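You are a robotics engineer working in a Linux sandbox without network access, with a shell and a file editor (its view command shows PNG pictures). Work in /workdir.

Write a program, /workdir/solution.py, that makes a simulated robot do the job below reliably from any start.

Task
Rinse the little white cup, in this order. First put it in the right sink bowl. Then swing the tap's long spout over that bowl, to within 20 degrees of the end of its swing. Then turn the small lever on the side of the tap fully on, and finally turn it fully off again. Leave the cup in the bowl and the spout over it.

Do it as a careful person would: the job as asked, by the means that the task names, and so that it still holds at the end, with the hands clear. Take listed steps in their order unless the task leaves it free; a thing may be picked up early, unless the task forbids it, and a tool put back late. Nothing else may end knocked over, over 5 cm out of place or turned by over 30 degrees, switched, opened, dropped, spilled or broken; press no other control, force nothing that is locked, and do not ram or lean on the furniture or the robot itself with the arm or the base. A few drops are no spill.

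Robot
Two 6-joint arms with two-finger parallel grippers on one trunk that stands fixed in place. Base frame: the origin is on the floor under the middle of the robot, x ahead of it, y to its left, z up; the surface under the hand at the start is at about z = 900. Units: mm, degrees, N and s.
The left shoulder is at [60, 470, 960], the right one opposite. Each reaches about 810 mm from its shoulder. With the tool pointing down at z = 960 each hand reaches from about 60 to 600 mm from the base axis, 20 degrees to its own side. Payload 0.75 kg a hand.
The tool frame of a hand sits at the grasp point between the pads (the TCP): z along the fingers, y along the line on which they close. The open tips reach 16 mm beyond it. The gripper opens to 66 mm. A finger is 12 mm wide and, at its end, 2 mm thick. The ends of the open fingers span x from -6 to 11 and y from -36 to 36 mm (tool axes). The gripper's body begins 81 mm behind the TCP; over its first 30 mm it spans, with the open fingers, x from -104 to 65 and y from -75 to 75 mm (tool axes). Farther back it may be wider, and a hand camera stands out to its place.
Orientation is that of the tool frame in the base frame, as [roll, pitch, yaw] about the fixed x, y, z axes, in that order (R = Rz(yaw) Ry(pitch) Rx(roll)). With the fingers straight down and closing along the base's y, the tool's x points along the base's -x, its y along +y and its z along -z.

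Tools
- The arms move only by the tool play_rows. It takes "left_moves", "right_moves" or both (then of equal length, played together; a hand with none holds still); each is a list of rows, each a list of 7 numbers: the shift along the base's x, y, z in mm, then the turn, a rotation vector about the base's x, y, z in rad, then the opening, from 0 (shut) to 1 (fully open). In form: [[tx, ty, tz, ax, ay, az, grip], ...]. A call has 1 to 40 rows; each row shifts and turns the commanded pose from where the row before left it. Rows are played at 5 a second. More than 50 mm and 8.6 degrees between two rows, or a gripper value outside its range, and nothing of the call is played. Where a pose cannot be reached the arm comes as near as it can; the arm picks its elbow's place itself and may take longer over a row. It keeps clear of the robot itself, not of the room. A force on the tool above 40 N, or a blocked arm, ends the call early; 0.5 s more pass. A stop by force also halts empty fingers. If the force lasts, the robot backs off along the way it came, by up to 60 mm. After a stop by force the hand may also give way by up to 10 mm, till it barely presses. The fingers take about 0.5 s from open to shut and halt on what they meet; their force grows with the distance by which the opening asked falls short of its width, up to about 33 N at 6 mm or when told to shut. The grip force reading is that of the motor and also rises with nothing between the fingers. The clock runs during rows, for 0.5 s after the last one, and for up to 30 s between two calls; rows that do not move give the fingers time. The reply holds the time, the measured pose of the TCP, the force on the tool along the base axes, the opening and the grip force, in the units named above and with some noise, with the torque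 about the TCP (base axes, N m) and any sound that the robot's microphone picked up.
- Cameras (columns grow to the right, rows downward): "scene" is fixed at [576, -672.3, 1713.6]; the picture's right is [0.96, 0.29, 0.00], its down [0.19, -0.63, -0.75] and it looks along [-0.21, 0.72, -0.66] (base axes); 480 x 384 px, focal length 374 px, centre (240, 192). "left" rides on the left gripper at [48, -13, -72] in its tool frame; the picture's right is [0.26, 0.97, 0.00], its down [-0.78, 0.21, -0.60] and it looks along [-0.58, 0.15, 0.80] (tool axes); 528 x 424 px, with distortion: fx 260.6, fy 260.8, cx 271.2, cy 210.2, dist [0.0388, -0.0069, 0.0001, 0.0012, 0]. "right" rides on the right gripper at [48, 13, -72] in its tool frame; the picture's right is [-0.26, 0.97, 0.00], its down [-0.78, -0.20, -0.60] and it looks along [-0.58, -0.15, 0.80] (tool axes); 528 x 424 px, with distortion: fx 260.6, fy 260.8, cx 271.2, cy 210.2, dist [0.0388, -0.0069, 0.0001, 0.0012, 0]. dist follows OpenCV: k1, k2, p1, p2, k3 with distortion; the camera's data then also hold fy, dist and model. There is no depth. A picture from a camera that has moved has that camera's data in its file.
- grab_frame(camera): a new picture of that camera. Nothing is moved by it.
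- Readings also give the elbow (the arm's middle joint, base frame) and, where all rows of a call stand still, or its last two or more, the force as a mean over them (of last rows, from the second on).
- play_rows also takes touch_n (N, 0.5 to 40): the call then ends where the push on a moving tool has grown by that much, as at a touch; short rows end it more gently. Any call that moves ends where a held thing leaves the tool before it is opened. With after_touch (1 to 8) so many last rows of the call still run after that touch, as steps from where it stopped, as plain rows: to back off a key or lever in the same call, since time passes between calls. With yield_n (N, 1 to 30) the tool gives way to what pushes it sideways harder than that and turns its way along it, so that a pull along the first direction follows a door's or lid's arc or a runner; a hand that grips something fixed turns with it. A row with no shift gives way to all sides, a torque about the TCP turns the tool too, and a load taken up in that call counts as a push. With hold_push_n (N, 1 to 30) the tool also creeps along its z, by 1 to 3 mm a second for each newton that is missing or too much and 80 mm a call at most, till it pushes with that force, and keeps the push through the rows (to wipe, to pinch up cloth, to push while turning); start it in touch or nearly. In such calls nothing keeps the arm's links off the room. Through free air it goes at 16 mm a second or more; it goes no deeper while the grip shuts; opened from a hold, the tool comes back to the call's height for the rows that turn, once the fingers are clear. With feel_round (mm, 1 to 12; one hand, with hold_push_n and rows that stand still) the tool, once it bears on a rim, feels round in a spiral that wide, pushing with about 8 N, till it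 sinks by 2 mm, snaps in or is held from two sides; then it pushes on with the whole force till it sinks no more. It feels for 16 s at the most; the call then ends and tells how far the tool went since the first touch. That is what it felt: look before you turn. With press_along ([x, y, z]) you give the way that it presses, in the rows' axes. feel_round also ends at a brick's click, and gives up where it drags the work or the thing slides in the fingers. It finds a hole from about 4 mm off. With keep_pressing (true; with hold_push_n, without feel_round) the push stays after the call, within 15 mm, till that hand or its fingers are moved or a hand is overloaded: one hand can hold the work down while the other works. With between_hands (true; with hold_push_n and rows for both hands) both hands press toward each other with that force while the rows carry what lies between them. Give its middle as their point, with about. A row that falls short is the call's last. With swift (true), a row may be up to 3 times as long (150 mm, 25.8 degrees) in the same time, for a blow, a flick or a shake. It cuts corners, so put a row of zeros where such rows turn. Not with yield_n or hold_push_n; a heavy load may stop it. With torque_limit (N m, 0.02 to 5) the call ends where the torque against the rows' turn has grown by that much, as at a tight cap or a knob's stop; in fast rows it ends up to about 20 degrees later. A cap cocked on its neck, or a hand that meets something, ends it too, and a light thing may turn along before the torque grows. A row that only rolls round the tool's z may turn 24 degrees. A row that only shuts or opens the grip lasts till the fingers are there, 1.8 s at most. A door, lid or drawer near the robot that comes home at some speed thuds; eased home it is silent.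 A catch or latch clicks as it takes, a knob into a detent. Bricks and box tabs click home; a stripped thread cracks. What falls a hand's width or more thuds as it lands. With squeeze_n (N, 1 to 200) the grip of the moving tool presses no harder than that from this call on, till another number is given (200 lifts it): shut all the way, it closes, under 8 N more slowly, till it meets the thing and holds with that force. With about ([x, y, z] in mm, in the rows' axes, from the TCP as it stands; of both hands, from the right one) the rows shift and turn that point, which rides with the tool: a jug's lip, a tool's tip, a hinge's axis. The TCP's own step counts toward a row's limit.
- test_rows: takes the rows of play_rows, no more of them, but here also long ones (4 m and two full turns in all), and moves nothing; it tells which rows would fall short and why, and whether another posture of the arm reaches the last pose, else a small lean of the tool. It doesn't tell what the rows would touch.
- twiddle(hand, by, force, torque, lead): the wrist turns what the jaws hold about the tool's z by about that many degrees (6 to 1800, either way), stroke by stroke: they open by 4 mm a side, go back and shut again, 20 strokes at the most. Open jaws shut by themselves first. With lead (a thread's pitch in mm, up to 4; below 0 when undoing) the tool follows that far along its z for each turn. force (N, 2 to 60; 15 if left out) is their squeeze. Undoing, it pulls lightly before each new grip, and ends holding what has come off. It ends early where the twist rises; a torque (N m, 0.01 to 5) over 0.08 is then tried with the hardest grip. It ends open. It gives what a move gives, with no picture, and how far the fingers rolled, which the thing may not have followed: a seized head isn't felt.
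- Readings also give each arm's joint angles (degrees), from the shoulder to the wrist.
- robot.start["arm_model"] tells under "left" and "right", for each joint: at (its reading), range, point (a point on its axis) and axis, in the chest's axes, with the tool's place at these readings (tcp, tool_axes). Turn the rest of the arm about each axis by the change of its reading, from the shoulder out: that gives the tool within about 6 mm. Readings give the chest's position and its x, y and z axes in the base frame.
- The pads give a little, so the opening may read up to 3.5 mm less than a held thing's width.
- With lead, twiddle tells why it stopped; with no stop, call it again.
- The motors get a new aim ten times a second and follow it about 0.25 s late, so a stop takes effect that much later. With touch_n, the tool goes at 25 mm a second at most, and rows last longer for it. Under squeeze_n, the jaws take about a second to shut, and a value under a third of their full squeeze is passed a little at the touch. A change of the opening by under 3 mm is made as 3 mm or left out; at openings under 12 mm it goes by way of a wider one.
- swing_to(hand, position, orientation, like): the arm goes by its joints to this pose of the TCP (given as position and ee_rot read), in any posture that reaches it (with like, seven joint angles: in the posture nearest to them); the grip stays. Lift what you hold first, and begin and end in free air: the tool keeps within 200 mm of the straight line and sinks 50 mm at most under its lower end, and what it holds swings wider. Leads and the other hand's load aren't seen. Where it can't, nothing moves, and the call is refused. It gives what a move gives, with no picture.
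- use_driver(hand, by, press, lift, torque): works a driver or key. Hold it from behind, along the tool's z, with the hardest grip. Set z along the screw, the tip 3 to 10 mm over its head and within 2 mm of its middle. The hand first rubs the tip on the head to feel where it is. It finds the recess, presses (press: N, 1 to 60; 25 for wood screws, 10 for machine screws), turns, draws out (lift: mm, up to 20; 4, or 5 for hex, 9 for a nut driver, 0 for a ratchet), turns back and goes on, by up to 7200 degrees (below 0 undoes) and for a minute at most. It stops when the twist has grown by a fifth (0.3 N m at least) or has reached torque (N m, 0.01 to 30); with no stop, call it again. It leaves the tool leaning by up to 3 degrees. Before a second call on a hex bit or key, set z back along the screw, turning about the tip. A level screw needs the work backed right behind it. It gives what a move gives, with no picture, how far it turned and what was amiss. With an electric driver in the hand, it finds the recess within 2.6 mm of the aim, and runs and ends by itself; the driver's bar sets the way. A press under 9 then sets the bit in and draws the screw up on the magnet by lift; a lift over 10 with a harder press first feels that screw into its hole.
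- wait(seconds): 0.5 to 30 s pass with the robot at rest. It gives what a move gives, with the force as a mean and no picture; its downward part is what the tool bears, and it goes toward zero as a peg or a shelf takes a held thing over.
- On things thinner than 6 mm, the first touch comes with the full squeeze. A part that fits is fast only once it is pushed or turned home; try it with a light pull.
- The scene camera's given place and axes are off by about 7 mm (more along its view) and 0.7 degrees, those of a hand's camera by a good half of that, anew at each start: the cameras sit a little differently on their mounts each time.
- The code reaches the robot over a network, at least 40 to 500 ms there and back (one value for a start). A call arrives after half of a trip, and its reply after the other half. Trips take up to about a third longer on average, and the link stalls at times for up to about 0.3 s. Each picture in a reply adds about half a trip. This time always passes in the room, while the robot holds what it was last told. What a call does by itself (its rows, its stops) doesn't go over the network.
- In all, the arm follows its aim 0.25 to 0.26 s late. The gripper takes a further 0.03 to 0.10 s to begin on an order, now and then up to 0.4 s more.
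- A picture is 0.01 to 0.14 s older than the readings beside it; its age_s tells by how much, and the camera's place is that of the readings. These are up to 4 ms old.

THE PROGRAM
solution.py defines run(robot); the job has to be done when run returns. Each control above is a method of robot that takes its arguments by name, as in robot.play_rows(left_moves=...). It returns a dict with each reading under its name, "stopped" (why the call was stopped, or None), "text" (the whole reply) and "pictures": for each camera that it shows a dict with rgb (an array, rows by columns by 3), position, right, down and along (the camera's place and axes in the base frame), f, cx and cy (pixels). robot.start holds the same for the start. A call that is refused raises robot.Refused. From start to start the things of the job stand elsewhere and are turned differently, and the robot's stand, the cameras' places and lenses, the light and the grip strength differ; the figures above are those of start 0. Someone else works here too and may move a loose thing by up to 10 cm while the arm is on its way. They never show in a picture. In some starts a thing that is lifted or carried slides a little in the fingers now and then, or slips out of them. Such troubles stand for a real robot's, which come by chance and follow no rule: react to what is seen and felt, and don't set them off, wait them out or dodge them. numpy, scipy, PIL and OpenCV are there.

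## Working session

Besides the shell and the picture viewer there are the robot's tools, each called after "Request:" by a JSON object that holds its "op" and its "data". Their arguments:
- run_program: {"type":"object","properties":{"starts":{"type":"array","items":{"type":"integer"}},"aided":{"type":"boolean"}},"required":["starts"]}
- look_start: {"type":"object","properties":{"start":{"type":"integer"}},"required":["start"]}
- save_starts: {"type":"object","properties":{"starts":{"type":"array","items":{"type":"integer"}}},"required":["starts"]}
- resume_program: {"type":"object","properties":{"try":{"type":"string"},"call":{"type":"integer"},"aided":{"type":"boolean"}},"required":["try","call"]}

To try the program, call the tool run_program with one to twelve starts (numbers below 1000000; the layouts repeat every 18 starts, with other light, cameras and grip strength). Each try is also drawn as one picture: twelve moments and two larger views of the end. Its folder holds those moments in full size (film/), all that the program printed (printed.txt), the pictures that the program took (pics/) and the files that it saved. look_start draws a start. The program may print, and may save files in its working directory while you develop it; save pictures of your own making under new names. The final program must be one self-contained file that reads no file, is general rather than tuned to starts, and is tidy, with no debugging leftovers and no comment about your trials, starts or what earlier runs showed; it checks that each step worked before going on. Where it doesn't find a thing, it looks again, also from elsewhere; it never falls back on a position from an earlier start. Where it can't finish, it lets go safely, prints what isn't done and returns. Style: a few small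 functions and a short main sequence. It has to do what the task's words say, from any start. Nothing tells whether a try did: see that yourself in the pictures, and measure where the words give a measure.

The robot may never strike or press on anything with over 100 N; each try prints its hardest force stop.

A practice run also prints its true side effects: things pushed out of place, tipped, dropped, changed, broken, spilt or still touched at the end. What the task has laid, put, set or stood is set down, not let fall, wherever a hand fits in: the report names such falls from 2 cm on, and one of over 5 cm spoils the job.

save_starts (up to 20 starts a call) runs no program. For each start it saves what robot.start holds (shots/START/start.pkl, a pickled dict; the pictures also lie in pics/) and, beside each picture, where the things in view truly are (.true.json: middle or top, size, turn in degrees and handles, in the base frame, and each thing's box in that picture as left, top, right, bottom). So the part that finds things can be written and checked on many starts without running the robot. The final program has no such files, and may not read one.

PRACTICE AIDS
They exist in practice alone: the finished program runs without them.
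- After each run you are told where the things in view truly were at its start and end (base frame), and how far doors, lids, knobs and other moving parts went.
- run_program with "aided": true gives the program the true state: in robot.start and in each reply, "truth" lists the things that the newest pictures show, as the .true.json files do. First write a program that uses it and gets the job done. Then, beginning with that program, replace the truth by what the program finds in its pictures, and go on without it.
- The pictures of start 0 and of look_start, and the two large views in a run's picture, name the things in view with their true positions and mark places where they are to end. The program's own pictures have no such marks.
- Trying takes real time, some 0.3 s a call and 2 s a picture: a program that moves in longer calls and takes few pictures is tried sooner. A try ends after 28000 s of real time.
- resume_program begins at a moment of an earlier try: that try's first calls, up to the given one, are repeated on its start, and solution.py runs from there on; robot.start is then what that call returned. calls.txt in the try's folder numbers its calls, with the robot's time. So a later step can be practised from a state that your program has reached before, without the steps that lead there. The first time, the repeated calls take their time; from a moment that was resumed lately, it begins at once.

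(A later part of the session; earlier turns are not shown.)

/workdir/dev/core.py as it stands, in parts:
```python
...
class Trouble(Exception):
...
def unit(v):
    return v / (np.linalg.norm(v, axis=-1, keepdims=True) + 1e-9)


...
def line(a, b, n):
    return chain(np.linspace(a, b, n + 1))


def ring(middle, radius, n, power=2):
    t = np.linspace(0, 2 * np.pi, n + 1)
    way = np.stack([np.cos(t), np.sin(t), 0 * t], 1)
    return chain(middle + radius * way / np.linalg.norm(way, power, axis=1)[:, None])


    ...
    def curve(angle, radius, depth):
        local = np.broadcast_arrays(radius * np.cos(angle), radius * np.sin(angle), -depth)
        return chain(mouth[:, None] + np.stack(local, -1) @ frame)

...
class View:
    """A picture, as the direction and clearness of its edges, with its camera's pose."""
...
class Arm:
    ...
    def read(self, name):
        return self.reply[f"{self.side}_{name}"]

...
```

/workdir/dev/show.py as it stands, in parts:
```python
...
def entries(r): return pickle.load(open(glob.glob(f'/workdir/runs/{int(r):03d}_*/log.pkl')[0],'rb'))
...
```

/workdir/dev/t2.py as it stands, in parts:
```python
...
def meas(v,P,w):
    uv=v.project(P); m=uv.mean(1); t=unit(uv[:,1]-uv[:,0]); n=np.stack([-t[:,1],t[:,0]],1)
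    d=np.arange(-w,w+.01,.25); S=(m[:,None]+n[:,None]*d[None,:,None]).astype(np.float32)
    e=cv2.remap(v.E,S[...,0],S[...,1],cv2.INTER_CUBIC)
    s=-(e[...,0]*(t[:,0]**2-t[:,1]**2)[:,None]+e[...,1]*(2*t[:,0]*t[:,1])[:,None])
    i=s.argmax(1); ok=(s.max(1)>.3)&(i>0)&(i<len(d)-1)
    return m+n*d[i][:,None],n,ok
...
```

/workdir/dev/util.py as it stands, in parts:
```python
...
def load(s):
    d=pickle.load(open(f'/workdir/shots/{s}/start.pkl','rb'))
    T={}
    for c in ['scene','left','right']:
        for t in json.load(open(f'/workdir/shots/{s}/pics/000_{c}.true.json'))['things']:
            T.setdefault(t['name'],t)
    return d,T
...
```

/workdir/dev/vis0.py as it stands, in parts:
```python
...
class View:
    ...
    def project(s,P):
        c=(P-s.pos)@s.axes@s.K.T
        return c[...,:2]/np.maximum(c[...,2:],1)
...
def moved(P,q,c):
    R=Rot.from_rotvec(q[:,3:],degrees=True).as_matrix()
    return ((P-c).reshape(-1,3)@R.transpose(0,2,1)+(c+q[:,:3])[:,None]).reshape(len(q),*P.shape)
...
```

View /workdir/dev/a.png

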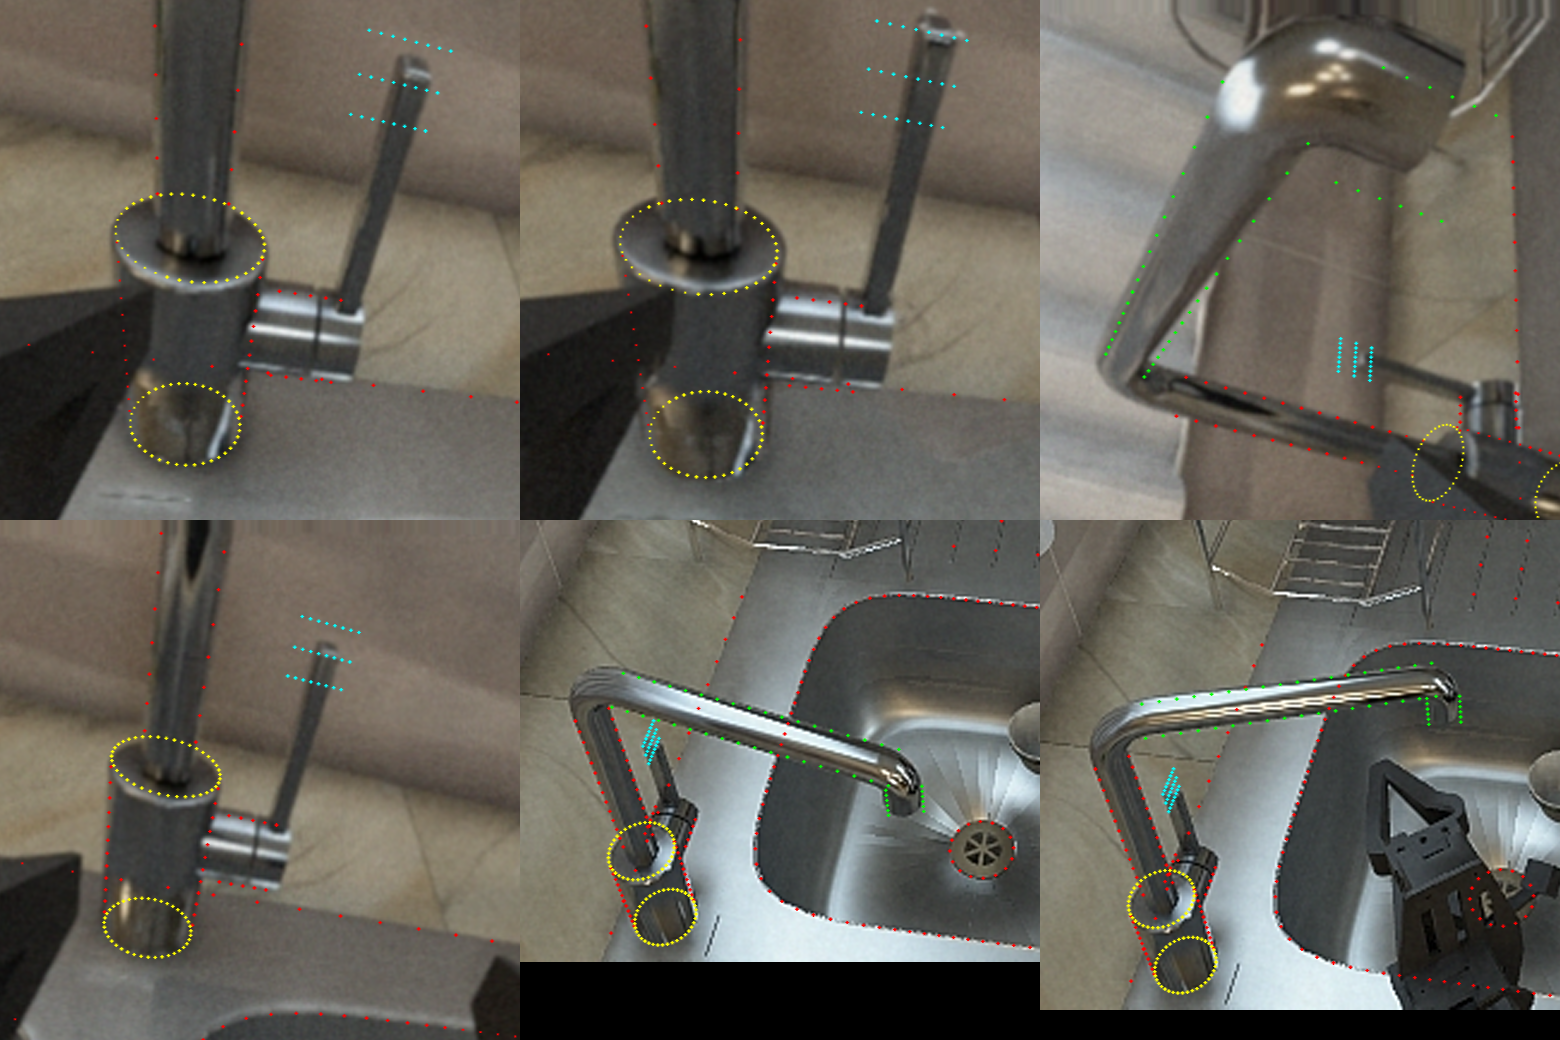

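```bash
cd /workdir/dev; cat > t11.py <<'E'
import show
from util import *; from vis0 import *
exec(open('t2.py').read().split('def meas')[1].split('for it in')[0].join(['def meas','']))
V,_=pickle.load(open('V2.pkl','rb'))
for n,v in V: v.sp=-10; v.lv=0
for e in show.entries(4):
    if e['n'] in(4,7,43,46,55,58,60,94,56,77):
        v=View(e['pic']); v.pos0=v.pos-[490,55,0]; v.axes0=v.axes.copy(); v.pos=e['eye'].copy(); v.axes=e['axes'].as_matrix(); v.E=v.E*e['free'][...,None]
        v.sp=18.8 if e['n']>54 else -10; v.lv=50 if e['n']==77 else 0; V.append((f"x{e['n']}",v))
D=dict(a=161.5,ly=370,front=-200,back=240,y0=-516,y1=560,gold=-245,body=22.3,btop=993,col=10,hub=15,hubend=117,lx=5,lyy=3.5,ll=92,z0=1183,z1=1175,L=200,drain=29,dz=755)
keys=list(D)
def model(v,D):
    eye=v.pos; g=type('g',(),D); T=np.array([205,175,0.]); u=-np.array([np.cos(np.radians(v.sp)),np.sin(np.radians(v.sp)),0]); Z=np.array([0,0,1.])
    P=np.array([205,125,958.]); R=Rot.from_euler('y',-v.lv,degrees=True); w=R.apply(Z); side=R.inv().apply(unit(np.cross(w,eye-P))); r=abs(side[0])*g.lx+abs(side[1])*g.lyy
    c=P+R.apply([[-g.lx,-g.lyy,g.ll],[g.lx,-g.lyy,g.ll],[g.lx,g.lyy,g.ll],[-g.lx,g.lyy,g.ll],[-g.lx,-g.lyy,g.ll]])
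    foot=ring(T+903*Z,g.body,n=24); foot=foot[(ring(0*Z,1,n=24).mean(1)@(eye-T))>0]
    return np.vstack([ring([0,0,903],g.a,g.a,5,96),ring([0,g.ly,903],g.a,g.a,5,96),
      line([g.front,g.y0,902],[g.front,g.y1,902],30),line([g.gold,-600,900],[g.gold,600,900],30),line([g.back,-150,902],[g.back,g.y1,902],25),line([g.front,g.y0,902],[80,g.y0,902],12),line([g.front,g.y1,902],[g.back,g.y1,902],12),
      rod(T+905*Z,T+991*Z,g.body,eye,10),ring(T+g.btop*Z,g.body,n=24),foot,rod(T+1000*Z,T+1150*Z,g.col,eye,16),rod(P+18*w,P+85*w,r,eye,10),curve(c),curve(c),rod([205,148,958],[205,120,958],g.hub,eye,4),
      rod(T+g.z0*Z+u*30,T+g.z1*Z+u*175,g.col,eye,14),rod(T+1160*Z+u*g.L,T+1148*Z+u*g.L,g.col,eye,3),ring([0,0,g.dz],g.drain,n=16),ring([0,g.ly,g.dz],g.drain,n=16)])
for it in range(18):
    nk=len(keys); N=nk+6*len(V); H=np.zeros((N,N)); g=np.zeros(N); rs=[]
    for vi,(name,v) in enumerate(V):
        P=model(v,D); tg,n,ok=meas(v,P,(7 if it<8 else 3) if name[0]=='x' and name[1:] not in('56','77') else 2.5)
        res=lambda P:((v.project(P).mean(-2)-tg)*n).sum(-1)
        r=res(P); w=ok/(1+(r/(2 if it<10 else .8))**2)/0.7**2*(3 if name[0] in 'xr' else 1); rs+=list(r[ok])
        J=[(res(model(v,{**D,k:D[k]+.01}))-r)/.01 for k in keys]+list((res(moved(P,np.eye(6)*.01,v.pos))-r)/.01)
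        J=np.array(J).T; idx=np.r_[:nk,nk+6*vi:nk+6*vi+6]
        H[np.ix_(idx,idx)]+=J.T@(J*w[:,None]); g[idx]+=J.T@(w*r)
        i3=idx[nk:nk+3]; H[i3,i3]+=1/49; g[i3]+=(v.pos0-v.pos)/49
    H+=np.eye(N)*1e-2
    x=-np.linalg.solve(H,g)
    for k,dx in zip(keys,x): D[k]+=dx
    for vi,(name,v) in enumerate(V): fix(v,x[nk+6*vi:nk+6*vi+6],v.pos.copy())
    if it%6==5: print(it,np.median(np.abs(rs)).round(3),{k:round(float(D[k]),1) for k in keys})
for n,v in V[-10:]: print(n,(v.pos-v.pos0).round(1),Rot.from_matrix(v.axes@v.axes0.T).as_rotvec(degrees=True).round(1))
pickle.dump((V,D),open('V3.pkl','wb'))
E
python3 t11.py
```

```text
5 0.25 {'a': 161.7, 'ly': 370.1, 'front': -199.7, 'back': 240.3, 'y0': -515.9, 'y1': 560.5, 'gold': -245.6, 'body': 22.2, 'btop': 988.0, 'col': 9.8, 'hub': 14.1, 'hubend': 117.0, 'lx': 5.4, 'lyy': 2.9, 'll': 89.4, 'z0': 1182.1, 'z1': 1175.1, 'L': 199.8, 'drain': 29.7, 'dz': 754.7}
11 0.25 {'a': 161.6, 'ly': 370.0, 'front': -199.7, 'back': 240.2, 'y0': -516.2, 'y1': 560.3, 'gold': -245.3, 'body': 22.2, 'btop': 987.5, 'col': 10.0, 'hub': 14.7, 'hubend': 117.0, 'lx': 5.4, 'lyy': 3.0, 'll': 89.0, 'z0': 1181.1, 'z1': 1174.6, 'L': 199.7, 'drain': 29.7, 'dz': 755.0}
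17 0.25 {'a': 161.6, 'ly': 370.0, 'front': -199.6, 'back': 240.3, 'y0': -516.4, 'y1': 560.2, 'gold': -245.1, 'body': 22.3, 'btop': 987.4, 'col': 10.2, 'hub': 15.1, 'hubend': 117.0, 'lx': 5.4, 'lyy': 3.0, 'll': 89.0, 'z0': 1181.0, 'z1': 1174.5, 'L': 199.6, 'drain': 29.7, 'dz': 755.1}
x4 [ 9.7  3.1 -1.4] [-1.9  1.8  1.7]
x7 [ 9.5  3.5 -6.2] [-2.1  0.3  1.8]
x43 [-1.4 -1.4  0.4] [-2.8 -1.2  3. ]
x46 [-5.5  7.5  3.9] [-4.   1.5  3.8]
x55 [ 4.1 10.7  6.2] [-4.2  3.1  3.2]
x56 [11.4  0.1  1.2] [-0.1  0.1 -0.8]
x58 [ 3.2 17.9  0.9] [-4.7  1.6  4.5]
x60 [ 3.4 18.   1.5] [-4.4  1.7  4.8]
x77 [11.4 -0.1  1.5] [-0.1  0.1 -0.8]
x94 [ 3.4 15.5  5.8] [-4.6  2.4  6. ]
```

```bash
cd /workdir; ls; ls dev runs; wc -l dev/*.py; cat dev/core.py
```

```text
dev
pics
runs
shots
solution.py
start0
dev:
F.pkl
V.pkl
V2.pkl
V3.pkl
a.png
b.png
base.py
core.py
kin.py
m0.png
m1.png
m2.png
p
show.py
t1.py
t10.py
t11.py
t2.py
t3.py
t4.py
t5.py
t5l.py
t6.py
t7.py
t8.py
t9.py
tab.py
util.py
vis0.py
wrap.py

runs:
002_start18
003_start2
004_start2
005_start1
005_start13
005_start5
   33 dev/base.py
  498 dev/core.py
   12 dev/kin.py
   23 dev/show.py
   17 dev/t1.py
   15 dev/t10.py
   37 dev/t11.py
   30 dev/t2.py
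   23 dev/t3.py
   19 dev/t4.py
   38 dev/t5.py
   38 dev/t5l.py
   22 dev/t6.py
   10 dev/t7.py
   14 dev/t8.py
   13 dev/t9.py
   14 dev/tab.py
   26 dev/util.py
   59 dev/vis0.py
   59 dev/wrap.py
 1000 total
"""Put the cup in the right sink bowl, swing the spout over it, turn the tap on and off.

All places are in the sink's frame (mm): its origin is on the floor under the middle of the
right bowl, x points to the wall behind the tap, y to the left bowl and z up. Things are
found by laying their outlines, as short 3D segments, over the edges in a picture.
"""
from collections import namedtuple

import cv2
import numpy as np
from scipy.spatial.transform import Rotation as Rot

UP = np.array([0.0, 0.0, 1.0])
BOARD_Z, FLOOR_Z, BOWL_HALF = 903.0, 754.0, 161.5
TAP = np.array([205.0, 175.0, 0.0])
CUP_RADIUS, CUP_HEIGHT, CUP_TAPER = 32.0, 49.0, 16.0
JAWS, WRIST, STRETCH = 66.0, 200.0, 584.0

Joint = namedtuple("Joint", "name pivot axis points radius span hold limits")
SPOUT = Joint("spout", TAP + 1178 * UP, UP, np.array([-1.0, 0, 0]), 10, (30, 175), 150, (-50, 50))
LEVER = Joint("lever", TAP + [0, -50, 958], np.array([0, -1.0, 0]), UP, 5, (18, 78), 64, (0, 50))


class Trouble(Exception):
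    """A step could not be done."""


# ---------------------------------------------------------------- shapes

def unit(v):
    return v / (np.linalg.norm(v, axis=-1, keepdims=True) + 1e-9)


def turn(axis, degrees):
    return Rot.from_rotvec(np.multiply.outer(degrees, axis), degrees=True)


def tool(heading, pitch, lean=0, spin=0):
    """Fingers down, raised by pitch toward the heading, leant sideways and spun."""
    return Rot.from_euler("ZXY", [heading, lean, 180 - pitch], degrees=True) * turn(UP, spin)


def handle(joint, angle):
    return joint.pivot + turn(joint.axis, angle).apply(joint.points * joint.hold)


def chain(points):
    return np.stack([points[..., :-1, :], points[..., 1:, :]], -2)


def line(a, b, n):
    return chain(np.linspace(a, b, n + 1))


def ring(middle, radius, n, power=2):
    t = np.linspace(0, 2 * np.pi, n + 1)
    way = np.stack([np.cos(t), np.sin(t), 0 * t], 1)
    return chain(middle + radius * way / np.linalg.norm(way, power, axis=1)[:, None])


def rod(a, b, radius, eye, n):
    side = unit(np.cross(b - a, eye - a)) * radius
    return np.vstack([line(a + side, b + side, n), line(a - side, b - side, n)])


def sink_outline(eye):
    plate = [[80, -516, 902], [-200, -516, 902], [-200, 560, 902], [240, 560, 902], [240, -150, 902]]
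    parts = [line(a, b, n) for a, b, n in zip(plate, plate[1:], (16, 45, 14, 28))]
    parts += [line([x, -488, BOARD_Z], [x, -207, BOARD_Z], 7) for x in range(-140, 61, 40)]
    parts += [line([-245, -600, 900], [-245, 600, 900], 40)]
    for y in (0, 370):
        parts += [ring([0, y, BOARD_Z], BOWL_HALF, 96, 5), ring([0, y, FLOOR_Z + 1], 29, 16)]
    parts += [rod(TAP + 905 * UP, TAP + 991 * UP, 22, eye, 12),
              rod(TAP + 1000 * UP, TAP + 1150 * UP, 10, eye, 14),
              rod(LEVER.pivot + [0, 23, 0], LEVER.pivot - [0, 5, 0], 15, eye, 5)]
    return np.vstack(parts)


def joint_outline(joint, angle, eye):
    way = turn(joint.axis, angle).apply(joint.points)
    near, far = (joint.pivot + way * r for r in joint.span)
    if joint is SPOUT:
        bend = joint.pivot + 200 * way
        end = rod(bend - 15 * UP, bend - 35 * UP, joint.radius, eye, 3)
    else:
        side = 3 * unit(np.cross(way, eye - far))
        end = line(far - side, far + side, 6)
    return np.vstack([rod(near, far, joint.radius, eye, 16), end])


def cup_outline(mouth, axis, eye):
    """Rim, band, foot and sides of cups with these middles of the mouth and axes."""
    height = ((eye - mouth) * axis).sum(1)
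    out = eye - mouth - height[:, None] * axis
    frame = np.stack([unit(out), np.cross(axis, unit(out)), axis], 1)
    cone = CUP_RADIUS + np.tan(np.radians(CUP_TAPER)) * height
    edge = np.arccos(np.clip(cone / np.linalg.norm(out, axis=1), -1, 0.99))[:, None]
    rim = np.where(height[:, None] > 0, np.pi, edge)

    def curve(angle, radius, depth):
        local = np.broadcast_arrays(radius * np.cos(angle), radius * np.sin(angle), -depth)
        return chain(mouth[:, None] + np.stack(local, -1) @ frame)

    wall = np.linspace(28, 20.5, 8), np.linspace(14, 40, 8)
    return np.concatenate([curve(rim * np.linspace(-1, 1, 49), CUP_RADIUS - 0.4, 0.5),
                           curve(edge * np.linspace(-1, 1, 13), 30.3, 10),
                           curve(edge * np.linspace(-1, 1, 9), 19.5, 43),
                           curve(edge, *wall), curve(-edge, *wall)], 1)


def finger_outline(width):
    parts = []
    for sign, x in ((-1, 2), (1, -1)):
        corners = np.array([[14, 17, -20], [6.5, 2.5, 16], [6.5, 0, 16], [-3.3, 0, 16], [-20.5, 4.3, -35]])
        a, b, c, d, e = (corners + [x, width / 2, 0]) * [1, sign, 1]
        parts += [line(a, b, 14), line(c, d, 6), line(d, e, 14)]
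    return np.vstack(parts)


def finger_hulls(width):
    corners = np.array([[x * half, y, z] for half, thick, z in ((10, 4, 18), (28, 26, -38), (34, 34, -70))
                        for x in (-1, 1) for y in (-1, thick)])
    return [(corners + [2, width / 2, 0]) * [1, sign, 1] for sign in (-1, 1)]


# ---------------------------------------------------------------- seeing

class View:
    """A picture, as the direction and clearness of its edges, with its camera's pose."""

    def __init__(self, picture):
        self.lens = np.array([[picture["f"], 0, picture["cx"]],
                              [0, picture.get("fy", picture["f"]), picture["cy"]], [0, 0, 1]])
        self.eye = np.array(picture["position"], float)
        self.axes = Rot.from_matrix(np.transpose([picture[k] for k in ("right", "down", "along")]))
        rgb = np.asarray(picture["rgb"], np.float32)
        maps = cv2.initUndistortRectifyMap(self.lens, np.array(picture.get("dist", [0] * 5), float),
                                           None, self.lens, rgb.shape[1::-1], cv2.CV_32FC1)
        self.free = cv2.remap(np.ones(rgb.shape[:2], np.uint8), *maps, cv2.INTER_NEAREST)
        self.rgb = cv2.remap(rgb, *maps, cv2.INTER_LINEAR, borderMode=cv2.BORDER_REPLICATE)
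        light = cv2.GaussianBlur(np.log(self.rgb + 25), (0, 0), 0.8)
        gx, gy = cv2.Sobel(light, -1, 1, 0) / 8, cv2.Sobel(light, -1, 0, 1) / 8
        tensor = np.dstack([t.mean(2) for t in (gy * gy - gx * gx, -2 * gx * gy, gx * gx + gy * gy)])
        tensor = cv2.GaussianBlur(tensor, (0, 0), 0.7)
        size = np.sqrt(tensor[..., 2]) + 1e-6
        self.edges = tensor[..., :2] / (size * (cv2.dilate(size, np.ones((5, 5))) + 0.015))[..., None]

    def move(self, rotation, shift, about=0):
        self.eye = rotation.apply(self.eye - about) + about + shift
        self.axes = rotation * self.axes

    def pixels(self, points):
        seen = (points - self.eye).reshape(-1, 3) @ (self.axes.as_matrix() @ self.lens.T)
        seen = seen.astype(np.float32).reshape(points.shape)
        return np.clip(seen[..., :2] / np.maximum(seen[..., 2:], 1e-3), -9000, 9000)

    def hide(self, corners):
        cv2.fillConvexPoly(self.free, cv2.convexHull(self.pixels(corners).astype(np.int32)), 0)
        self.edges = self.edges * self.free[..., None]

    def shows(self, outline):
        at = self.pixels(outline.mean(1))[None]
        return cv2.remap(self.free, at, None, cv2.INTER_NEAREST)[0] > 0

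    def match(self, outlines, blur=0):
        """How well each outline lies along the picture's edges: 0 by chance, 1 at best."""
        ends = self.pixels(outlines)
        a, b = ends[..., 0, :], ends[..., 1, :]
        edges = cv2.GaussianBlur(self.edges, (0, 0), blur) if blur else self.edges
        found = cv2.remap(edges, (a + b) / 2, None, cv2.INTER_LINEAR)
        x, y = b[..., 0] - a[..., 0], b[..., 1] - a[..., 1]
        along = (found[..., 0] * (x * x - y * y) + found[..., 1] * 2 * x * y) / (x * x + y * y + 1e-9)
        return along.mean(1) * np.hypot(1, blur / 1.5)

    def quality(self, outline):
        """The match of the part of one outline that is in view."""
        return self.match(outline[None])[0] / max(self.shows(outline).mean(), 0.15)


def search(rate, spread, coarse=8, n=400):
    """The parameters, about zero with this spread, that rate best from blurred to sharp."""
    rng = np.random.default_rng(0)
    spread = np.array(spread, float)
    tries = rng.normal(size=(4 * n, len(spread))) * spread
    for blur in coarse * np.array([1, 1, .8, .6, .5, .4, .3, .2, .15, .1, .1, 0, 0, 0]):
        best = tries[np.argsort(0.003 * ((tries / spread) ** 2).sum(1) - rate(tries, blur))[:40]]
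        i, j, k = rng.integers(0, 40, (3, n))
        jitter = rng.normal(size=(n, len(spread))) * spread * 0.004 * (blur + 0.5)
        tries = np.vstack([best, best[i // 2] + (best[j] - best[k]) * rng.uniform(.2, .8, (n, 1)) + jitter])
    return best[0]


def displaced(outline, moves, about):
    """The outline after each move: a shift, and a rotation vector in degrees about a point."""
    turns = Rot.from_rotvec(moves[:, 3:], degrees=True).inv().as_matrix()
    points = (outline - about).reshape(-1, 3) @ turns + (about + moves[:, None, :3])
    return points.reshape(len(moves), *outline.shape)


def align(view, outline, spread, about, coarse=8):
    """Move the view's camera so that the outline fits; return that rotation and shift."""
    move = search(lambda q, blur: view.match(displaced(outline, q, about), blur), spread, coarse)
    rotation = Rot.from_rotvec(-move[3:], degrees=True)
    shift = about - rotation.apply(about + move[:3])
    view.move(rotation, shift)
    return rotation, shift


def fit_cup(view, mouth, axis, shift, tilt, coarse=8):
    """The mouth and axis of the cup near the given ones, and how well it shows there."""
    def poses(q):
        return mouth + q[:, :3], Rot.from_rotvec(q[:, 3:], degrees=True).apply(axis)

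    best = search(lambda q, blur: view.match(cup_outline(*poses(q), view.eye), blur),
                  [*np.ones(3) * shift, tilt, tilt, tilt], coarse, 250)
    mouths, axes = poses(best[None])
    return mouths[0], axes[0], view.quality(cup_outline(mouths, axes, view.eye)[0])


def scan_board(view):
    """The mouth of the likeliest cup that stands on the drainboard, and how well it shows."""
    x, y = np.mgrid[-250:120:4, -560:-165:4].reshape(2, -1)
    mouths = np.stack([x, y, 0 * x + BOARD_Z + CUP_HEIGHT], 1)
    rates = view.match(cup_outline(mouths, UP + 0 * mouths, view.eye), 1)
    mouth, _, quality = fit_cup(view, mouths[rates.argmax()], UP, (3, 3, 1), 1, 2)
    return mouth, quality


def joint_angle(joint, views):
    angles = np.arange(joint.limits[0] - 6, joint.limits[1] + 6.1, 0.5)
    rates = sum(view.match(np.array([joint_outline(joint, a, view.eye) for a in angles]), 0.7)
                for view in views)
    return angles[rates.argmax()], rates.max()


class Scene:
    """The fixed camera, and where the sink lies in the robot's base frame."""

    def __init__(self, robot):
        self.robot = robot
        for _ in range(3):
            view = self.grab()
            eye, axes = view.eye, view.axes
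            ahead = np.array([500.0, 0, 0])
            view.move(Rot.identity(), -ahead)
            align(view, sink_outline(view.eye), (70, 100, .1, .01, .01, 3), BOARD_Z * UP)
            align(view, sink_outline(view.eye), (8, 8, 8, .7, .7, .7), view.eye, 4)
            if view.quality(sink_outline(view.eye)) > 0.3:
                break
        else:
            raise Trouble("the sink was not found")
        self.eye, self.axes = view.eye, view.axes
        self.rotation = turn(UP, (view.axes * axes.inv()).as_rotvec(degrees=True)[2])
        self.shift = (view.eye - self.rotation.apply(eye)) * [1, 1, 0]

    def grab(self):
        return View(self.robot.grab_frame(camera="scene")["pictures"]["scene"])

    def look(self):
        view = self.grab()
        view.eye, view.axes = self.eye, self.axes
        return view

    def from_base(self, point):
        return self.rotation.apply(point) + self.shift


# ---------------------------------------------------------------- moving

class Arm:
    """One arm, with what its camera has shown of the error in its readings."""

    def __init__(self, robot, side, scene):
        self.robot, self.side, self.scene = robot, side, scene
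        self.reply, self.grip = robot.start, 1.0
        self.twist, self.offset, self.mount = Rot.identity(), np.zeros(3), np.zeros(3)
        self.home = self.aim = self.reading()
        self.shoulder = scene.from_base(np.add(robot.start["arm_model"][side]["point"][1],
                                               robot.start["chest position"]))

    def read(self, name):
        return self.reply[f"{self.side}_{name}"]

    def reading(self):
        rotation = Rot.from_euler("xyz", self.read("ee_rot"), degrees=True)
        return self.scene.from_base(self.read("position")), self.scene.rotation * rotation

    def pose(self):
        place, rotation = self.reading()
        return place + self.offset, self.twist * rotation

    def as_read(self, place, rotation):
        return place - self.offset, self.twist.inv() * rotation

    def play(self, aims, step=30, **options):
        """Move the commanded pose through these aims; tell whether nothing stopped it."""
        rows, to_base = [], self.scene.rotation.inv()
        for place, rotation in aims:
            move = to_base.apply([place - self.aim[0], (rotation * self.aim[1].inv()).as_rotvec()])
            n = int(max(np.linalg.norm(move, axis=1) / (step, 0.12))) + 1
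            rows += [(move.ravel() / n).tolist() + [self.grip]] * n
            self.aim = place, rotation
        rows.append([0.0] * 6 + [self.grip])
        for i in range(0, len(rows), 40):
            self.reply = self.robot.play_rows(**{f"{self.side}_moves": rows[i:i + 40]}, **options)
            if self.reply["stopped"]:
                self.aim = self.reading()
                return False
        return True

    def go(self, *poses, **options):
        return self.play([self.as_read(*pose) for pose in poses], **options)

    def reach(self, place, rotation, step=30):
        """Go to a pose in free air and take out what the soft joints leave over."""
        free = self.go((place, rotation), step=step)
        for _ in range(3):
            miss = place - self.pose()[0]
            if not free or not 2 < np.linalg.norm(miss) < 25:
                break
            free = self.play([(self.aim[0] + miss, self.aim[1])])
        return free and np.linalg.norm(place - self.pose()[0]) < 6

    def swing(self, place, rotation):
        place, rotation = aim = self.as_read(place, rotation)
        to_base = self.scene.rotation.inv()
        self.reply = self.robot.swing_to(
            hand=self.side, position=to_base.apply(place - self.scene.shift).tolist(),
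            orientation=(to_base * rotation).as_euler("xyz", degrees=True).tolist(),
            like=self.read("joint angles"))
        self.aim = self.reading() if self.reply["stopped"] else aim

    def jaws(self, width, **options):
        self.grip = width / JAWS
        self.play([self.aim] * 3, **options)
        return self.read("gripper_width")

    def grab(self):
        view = View(self.robot.grab_frame(camera=self.side)["pictures"][self.side])
        view.move(self.scene.rotation, self.scene.shift)
        view.move(self.twist, self.offset + self.pose()[1].apply(self.mount), self.reading()[0])
        return view

    def look(self):
        view, (place, rotation) = self.grab(), self.pose()
        for hull in finger_hulls(self.read("gripper_width")):
            view.hide(place + rotation.apply(hull))
        return view

    def calibrate(self):
        """Find from the open fingers' outline how the camera sits on its mount."""
        view, (place, rotation) = self.grab(), self.pose()
        view.move(rotation.inv(), -place, place)
        outline, eye = finger_outline(self.read("gripper_width")), view.eye
        align(view, outline, (4, 3, 4, .25, .25, .25), eye)
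        if view.quality(outline) > 0.5:
            self.mount = self.mount + view.eye - eye

    def locate(self):
        """Find from the sink's outline where the hand truly is; return the view, or None."""
        view, place = self.look(), self.pose()[0]
        outline = sink_outline(view.eye)
        ahead = unit(outline[:, 0] - view.eye) @ view.axes.apply(UP) > 0.55
        rotation, shift = align(view, outline[ahead], (8, 8, 8, 3, 3, 3), view.eye)
        if view.quality(sink_outline(view.eye)) < 0.2:
            return None
        self.twist = rotation * self.twist
        self.offset = self.offset + rotation.apply(place) + shift - place
        return view


# ---------------------------------------------------------------- the cup

HAND = np.array([[x, y, z] for x in (-25, 30) for y in (-75, 75) for z in (-81, -111)]
                + [[x, y, z] for x in (-104, 65) for y in (-22, 26) for z in (-78, -115)]
                + [[25, y, z] for y in (-35, 35) for z in (-160, -200, -230)], float)


def pinch(mouth, heading, pitch):
    """The pose that takes an upright cup by its wall, on the left of the heading."""
    wall = turn(UP, heading).apply([0, CUP_RADIUS - 4, -10])
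    return mouth + wall, tool(heading, pitch, -CUP_TAPER)


def bowl_clearance(points):
    half = np.interp(points[..., 2] - FLOOR_Z, [0, 11, 36, 149], [100, 125, 146, BOWL_HALF])
    inside = half - np.linalg.norm(points[..., :2], 5, axis=-1)
    return np.maximum(inside, points[..., 2] - BOARD_Z)


def plan_set_down(arm, from_mouth, rotation):
    """The roomiest pose within reach, turned only about the vertical, that stands the cup in the bowl."""
    x, y = np.mgrid[-60:61:4, -60:61:4].reshape(2, -1)
    mouths = np.stack([x, y, 0 * x + FLOOR_Z + CUP_HEIGHT], 1)
    plans = []
    for swivel in turn(UP, np.arange(-180, 180, 5)):
        places, turned = mouths + swivel.apply(from_mouth), swivel * rotation
        stretch = np.linalg.norm(places - turned.apply(WRIST * UP) - arm.shoulder, axis=1)
        room = bowl_clearance(places[:, None] + turned.apply(HAND)).min(1)
        worth = np.minimum(room, 15 + 1.5 * (STRETCH - stretch)) - 0.03 * np.hypot(x, y)
        plans.append((worth.max(), places[worth.argmax()], turned))
    return max(plans, key=lambda plan: plan[0])


def backed(pose, distance):
    return pose[0] - distance * pose[1].apply(UP), pose[1]


def raised(pose, height):
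    return pose[0] + height * UP, pose[1]


def run(robot):
    scene = Scene(robot)
    right, left = Arm(robot, "right", scene), Arm(robot, "left", scene)
    right.go((np.array([-130, -290, 1150.0]), tool(30, 0)))
    right.calibrate()
    view = right.locate()
    print('hand scan', scan_board(view))
    board = right.twist, right.offset
    pitch = max(range(25, 46, 5), key=lambda p: plan_set_down(right, *pinch(0 * UP, 0, p))[0] - 0.4 * p)
    worth, *low = plan_set_down(right, *pinch(0 * UP, 0, pitch))
    print('plan', pitch, worth, low[0], low[1].as_euler('ZXY', degrees=True))
    right.go(raised(low, 230))
    right.calibrate()
    right.locate()
    bowl = right.twist, right.offset
    right.twist, right.offset = board
    right.go((np.array([-130, -290, 1150.0]), tool(30, 0)))
    mouth, quality = scan_board(scene.look())
    right.grip = 40 / JAWS
    right.reach(*backed(pinch(mouth, 0, pitch), 70))
    mouth, axis, quality = fit_cup(right.look(), mouth, UP, 10, 2)
    right.reach(*backed(pinch(mouth, 0, pitch), 40))
    right.reach(*pinch(mouth, 0, pitch), step=10)
    mouth, axis, quality = fit_cup(right.look(), mouth, UP, 5, 3)
    right.jaws(0)
    right.go(raised(right.pose(), 50), step=15)
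    mouth, axis, quality = fit_cup(right.look(), mouth + 45 * UP, UP, 5, 8)
    scene.look()
    place, rotation = right.pose()
    held = rotation.inv().apply([mouth - place, axis])
    level = Rot.align_vectors([UP], [axis])[0]
    worth, *low = plan_set_down(right, level.apply(place - mouth), level * rotation)
    print('plan', pitch, worth, low[0], low[1].as_euler('ZXY', degrees=True))
    right.twist, right.offset = bowl
    right.go((np.array([place[0] / 2, -100, 990]), rotation), raised(low, 190))
    for h in (100, 30, 15, 10, 5, 0, -5, -10):
        right.go(raised(low, h), step=15)
        if h in (100, 30, -10):
            place, rotation = right.pose()
            m, a, q = fit_cup(right.look(), place + rotation.apply(held[0]), rotation.apply(held[1]), 4, 6)
            print('held', rotation.inv().apply([m - place, a]).round(2).tolist(), held.round(2).tolist())
    scene.look()
    right.jaws(30)
    right.go(backed(low, 35), raised(backed(low, 35), 200), step=20)
    right.jaws(JAWS)
    right.locate()
    right.go((np.array([-130, -290, 1150.0]), tool(30, 0)))

    left.calibrate()
    left.locate()
    angle, q = joint_angle(SPOUT, [scene.look()])
    grasp = handle(SPOUT, angle), tool(-55, 88, 0, -90)
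    left.go(backed(grasp, 90))
    view = left.locate()
    angle, q = joint_angle(SPOUT, [view])
    left.reach(*grasp, step=15)
    left.look()
    left.jaws(0, squeeze_n=15)
    left.go(*[(handle(SPOUT, a), tool(-55, 88, 0, -90)) for a in np.linspace(angle, 47, 14)])
    scene.look()
    left.jaws(JAWS)
    left.go(backed(left.pose(), 170))
    view = left.locate()
    joint_angle(SPOUT, [view]), joint_angle(SPOUT, [scene.look()])
    grasp = handle(LEVER, 0), tool(-8, 75, 0, 180)
    left.swing(*backed(grasp, 200))
    left.locate()
    for target in (58, -8):
        left.go(backed(grasp, 120))
        view = left.locate()
        joint_angle(LEVER, [scene.look()])
        angle, q = joint_angle(LEVER, [view])
        left.grip = 44 / JAWS
        left.reach(*backed((handle(LEVER, angle), grasp[1]), 45))
        left.reach(handle(LEVER, angle), grasp[1], step=12)
        left.look()
        left.jaws(0, squeeze_n=15)
        left.go(*[(handle(LEVER, a), grasp[1]) for a in np.linspace(angle, target, 12)])
        left.look(), scene.look()
        left.jaws(44)
        left.go(backed(left.pose(), 50))
        left.grip = 1.0
    left.go(backed(grasp, 120))
    view = left.locate()
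    joint_angle(LEVER, [scene.look()])
    angle, q = joint_angle(LEVER, [view])
```

```bash
cd /workdir; cat dev/wrap.py dev/show.py dev/util.py dev/p dev/kin.py dev/t7.py
```

```text
# ======== development wrapper ========
import pickle as _pk, time as _tm, traceback as _tb
np.set_printoptions(suppress=True, precision=1, linewidth=200)
_LOG=[]; _ST={}
def _f(x):
    if isinstance(x,Rot): return 'R'+str(x.as_rotvec(degrees=True).round(1))
    if isinstance(x,(tuple,list)): return '('+' '.join(_f(y) for y in x)+')'
    if isinstance(x,np.ndarray): return np.array2string(x,precision=2) if abs(x).max()<=1 else str(x)
    if isinstance(x,(float,np.floating)): return f'{x:.2f}'
    return str(x)[:60]
class _Robot:
    def __init__(s,r): s.r=r; s.start=r.start; s.Refused=r.Refused; s.n=0
    def __getattr__(s,name):
        def call(**kw):
            s.n+=1
            r=getattr(s.r,name)(**kw)
            tr=''
            for t in r.get('truth') or []:
                if t['name']=='sink right': _ST['o']=np.array(t['top'])*[1,1,0]
            for t in r.get('truth') or []:
                v={'kahawa cup':lambda:f"cup{np.array(t['centre'])-_ST.get('o',0)}t{t['tilt']}",'sink swivel spout':lambda:f"sp{t['now']}",'sink tap lever':lambda:f"lv{t['now']}",'tea glass':lambda:f"gl{np.array(t['centre'])-_ST.get('o',0)}"}.get(t['name'])
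                if v and _ST.get(t['name'])!=v(): _ST[t['name']]=v(); tr+=' TRUE '+v()
            if name=='grab_frame':
                _ST['pic']=r['pictures'][kw['camera']]; _ST['n']=s.n
                if tr: print(f'   #{s.n} pic',kw['camera'],tr)
            else: _ST['tr']=_ST.get('tr','')+tr; _ST['n']=s.n
            return r
        return call
def _wrap(owner,name,after):
    f=owner[name] if isinstance(owner,dict) else getattr(owner,name)
    def g(*a,**k):
        t=_tm.process_time(); r=f(*a,**k); _ST['dt']=_tm.process_time()-t; after(r,*a,**k); return r
    if isinstance(owner,dict): owner[name]=g
    else: setattr(owner,name,g)
def _moved(r,s,*a,**k):
    p,R=s.reading(); snd=[l for l in s.reply['text'].split('\n') if 'sound' in l or 'heard' in l or 'short' in l]
    print(f"   #{_ST['n']} {s.side[0]} t{s.reply['time']} at{s.pose()[0]} lag{p-s.aim[0]} {np.degrees((R*s.aim[1].inv()).magnitude()):.0f} F{np.round(s.read('contact_force')).astype(int)} w{s.read('gripper_width')} g{s.read('grip_force'):.0f} J{np.round(s.read('joint angles')).astype(int)[3:]}",s.reply['stopped'] or '',*snd,_ST.pop('tr',''))
def _viewed(v,s,*a,**k):
    v.n=_ST['n']; _LOG.append(dict(n=v.n,cam=getattr(s,'side','scene'),pic=_ST['pic'],view=v,reply={k:x for k,x in getattr(s,'reply',{}).items() if k not in('pictures','text')},pose=s.pose() if hasattr(s,'pose') else None,fits=[],truth={k:x for k,x in _ST.items() if k.startswith(('kah','sink','tea'))}))
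def _note(v,x):
    for e in _LOG:
        if e['view'] is v: e['fits'].append(x)
_wrap(Arm,'play',_moved); _wrap(Arm,'swing',_moved); _wrap(Arm,'grab',_viewed); _wrap(Scene,'grab',_viewed)
_wrap(View,'quality',lambda r,*a:_ST.update(q=r))
_wrap(Scene,'__init__',lambda r,s,*a:print('sink',-s.rotation.inv().apply(s.shift),_f(s.rotation),'q',_f(_ST['q']),'dt',_f(_ST['dt'])))
_wrap(Arm,'calibrate',lambda r,s,*a:(print('mount',s.side,s.mount,'q',_f(_ST['q'])),_LOG[-1]['fits'].append(('mount',))))
_wrap(Arm,'locate',lambda r,s,*a,**k:(print(f"locate #{_ST['n']}",s.side,s.offset,_f(s.twist),'q',_f(_ST['q']),'' if r else 'FAILED'),_LOG[-1]['fits'].append(('sink',s.offset,s.twist,s.reading(),bool(r)))))
_wrap(globals(),'fit_cup',lambda r,v,*a,**k:(print(f'fit_cup #{v.n}',_f(r),'dt',_f(_ST['dt'])),_note(v,('cup',*r))))
_wrap(globals(),'joint_angle',lambda r,j,vs:(print('angle',j.name,[v.n for v in vs if v],_f(r)),[_note(v,(j.name,r)) for v in vs]))
_run=run
def run(robot):
    try: _run(_Robot(robot))
    except Exception: print(_tb.format_exc())
    for e in _LOG:
        v=e.pop('view'); e['eye'],e['axes'],e['free']=v.eye,v.axes,v.free
    _pk.dump(_LOG,open('log.pkl','wb'))
    print('\n'.join([' '*60]*45))
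"""show.py run[:n,n,..] ... -> a.png with the fitted outlines"""
import sys,glob,os
from util import *; import core; from core import *
def entries(r): return pickle.load(open(glob.glob(f'/workdir/runs/{int(r):03d}_*/log.pkl')[0],'rb'))
def view(e):
    v=View(e['pic']); v.eye,v.axes=e['eye'],e['axes']; v.free=e['free']; v.edges=v.edges*v.free[...,None]; return v
def dots(im,v,o,col,k):
    for u,s in zip(v.pixels(o.mean(1)),v.shows(o)):
        if abs(u).max()<2000: cv2.circle(im,tuple(int(round(x*16)) for x in (u+.5)*k-.5),18 if s else 8,col,-1,cv2.LINE_AA,4)
def render(e,k=1,v=None,label=''):
    v=v or view(e); im=cv2.resize((255*(v.rgb/255)**.8).astype('uint8'),None,fx=k,fy=k,interpolation=cv2.INTER_CUBIC)
    for f in e['fits']:
        if f[0]=='sink': dots(im,v,sink_outline(v.eye),(255,0,0),k)
        if f[0]=='cup': dots(im,v,cup_outline(f[1][None],f[2][None],v.eye)[0],(255,0,255),k)
        if f[0] in('spout','lever') and f[1] is not None: dots(im,v,joint_outline(SPOUT if f[0]=='spout' else LEVER,np.ravel(f[1])[0],v.eye),(0,255,0),k)
    cv2.putText(im,f"{label}#{e['n']} {e['cam']}",(5,18),0,.6,(255,255,0),2)
    return cv2.resize(im,(int(528*k),int(424*k)))
if __name__=='__main__':
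    ims=[];k=float(os.environ.get('K',1))
    for a in sys.argv[1:]:
        r,_,ns=a.partition(':')
        ims+=[render(e,k,label=r) for e in entries(r) if not ns or str(e['n']) in ns.split(',') or e['cam']==ns]
    mont(ims,min(len(ims),int(3.1/k)),'/workdir/dev/a.png')
import json,pickle,numpy as np,cv2
from PIL import Image
def load(s):
    d=pickle.load(open(f'/workdir/shots/{s}/start.pkl','rb'))
    T={}
    for c in ['scene','left','right']:
        for t in json.load(open(f'/workdir/shots/{s}/pics/000_{c}.true.json'))['things']:
            T.setdefault(t['name'],t)
    return d,T
def proj(p,P):
    P=np.asarray(P,float)-np.asarray(p['position'])
    z=P@np.asarray(p['along']); x=P@np.asarray(p['right'])/z; y=P@np.asarray(p['down'])/z
    if 'dist' in p:
        k1,k2,p1,p2,k3=p['dist']; r=x*x+y*y; g=1+k1*r+k2*r*r+k3*r**3
        x,y=x*g+2*p1*x*y+p2*(r+2*x*x), y*g+p1*(r+2*y*y)+2*p2*x*y
    return np.stack([p['cx']+p['f']*x,p['cy']+p.get('fy',p['f'])*y],-1)
def crop(p,P,mm,out=400):
    uv=proj(p,P); z=(np.asarray(P)-p['position'])@np.asarray(p['along']); h=mm*p['f']/z
    s=out/(2*h)
    M=np.array([[s,0,out/2-s*uv[0]],[0,s,out/2-s*uv[1]]])
    return cv2.warpAffine(p['rgb'],M,(out,out),flags=cv2.INTER_CUBIC),M
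def mont(ims,n,fn):
    h,w=ims[0].shape[:2]
    ims=[i if i.ndim==3 else np.dstack([i]*3) for i in ims]
    while len(ims)%n: ims.append(np.zeros_like(ims[0]))
    Image.fromarray(np.vstack([np.hstack(ims[i:i+n]) for i in range(0,len(ims),n)]).astype(np.uint8)).save(fn)
#!/bin/bash
d=${1:+$(ls -d /workdir/runs/$1*)}; d=${d:-$(ls -d /workdir/runs/* | tail -1)}
for x in $d; do echo "== $x"; grep -v '^ *$' $x/printed.txt | sed -E 's/ +/ /g; s/\[ /[/g; s/ \]/]/g' | cut -c1-${W:-220}; done
import numpy as np
from scipy.spatial.transform import Rotation as Rot
def tool(heading, pitch=0, lean=0, spin=0):
    return (Rot.from_euler('z',heading,degrees=True)*Rot.from_euler('x',lean,degrees=True)*Rot.from_euler('y',180-pitch,degrees=True)*Rot.from_euler('z',spin,degrees=True))
def ik(side,p,R):
    S=np.array([60,470 if side=='left' else -470,960.]); M=R.as_matrix()
    W=np.array(p)-200*M[:,2]-S; d=np.linalg.norm(W); a,b=305.8,300.
    if d>a+b-.5: return d,None,None,None
    q1=np.arctan2(W[1],W[0]); el=np.arcsin(W[2]/d)
    up=el+np.arccos((a*a+d*d-b*b)/(2*a*d)); fo=el-np.arccos((b*b+d*d-a*a)/(2*b*d))
    F=Rot.from_euler('ZY',[q1,-fo]); rel=F.inv()*R*Rot.from_euler('y',-90,degrees=True)
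    return d,np.r_[np.degrees([q1,np.pi/2-up])-[0,11.3],np.degrees(up-fo)+11.3,rel.as_euler('XYX',degrees=True)],S+a*np.array([np.cos(up)*np.cos(q1),np.cos(up)*np.sin(q1),np.sin(up)]),W+S
from util import *; from core import *; import time
class Fake:
    def __init__(s,d): s.start=d
    def grab_frame(s,camera): return s.start
np.set_printoptions(suppress=True,precision=1)
for s in range(20):
    d,T=load(s); r=Fake(d); t=time.time(); sc=Scene(r); o=np.array(T['sink right']['top'])*[1,1,0]; t1=time.time()
    v=sc.look(); m,q=scan_board(v); t2=time.time()
    L=Arm(r,'left',sc); L.calibrate(); lv=L.locate()
    print(s,sc.from_base(o),'q %.2f'%v.quality(sink_outline(v.eye)),'cup',m-(T['kahawa cup']['centre']-o)-[0,0,25],'%.2f'%q,np.round(joint_angle(SPOUT,[v]),2),np.round(joint_angle(LEVER,[v]),2),L.mount,L.offset,lv and '%.2f'%lv.quality(sink_outline(lv.eye)),'%.1f %.1f'%(t1-t,t2-t1))
```

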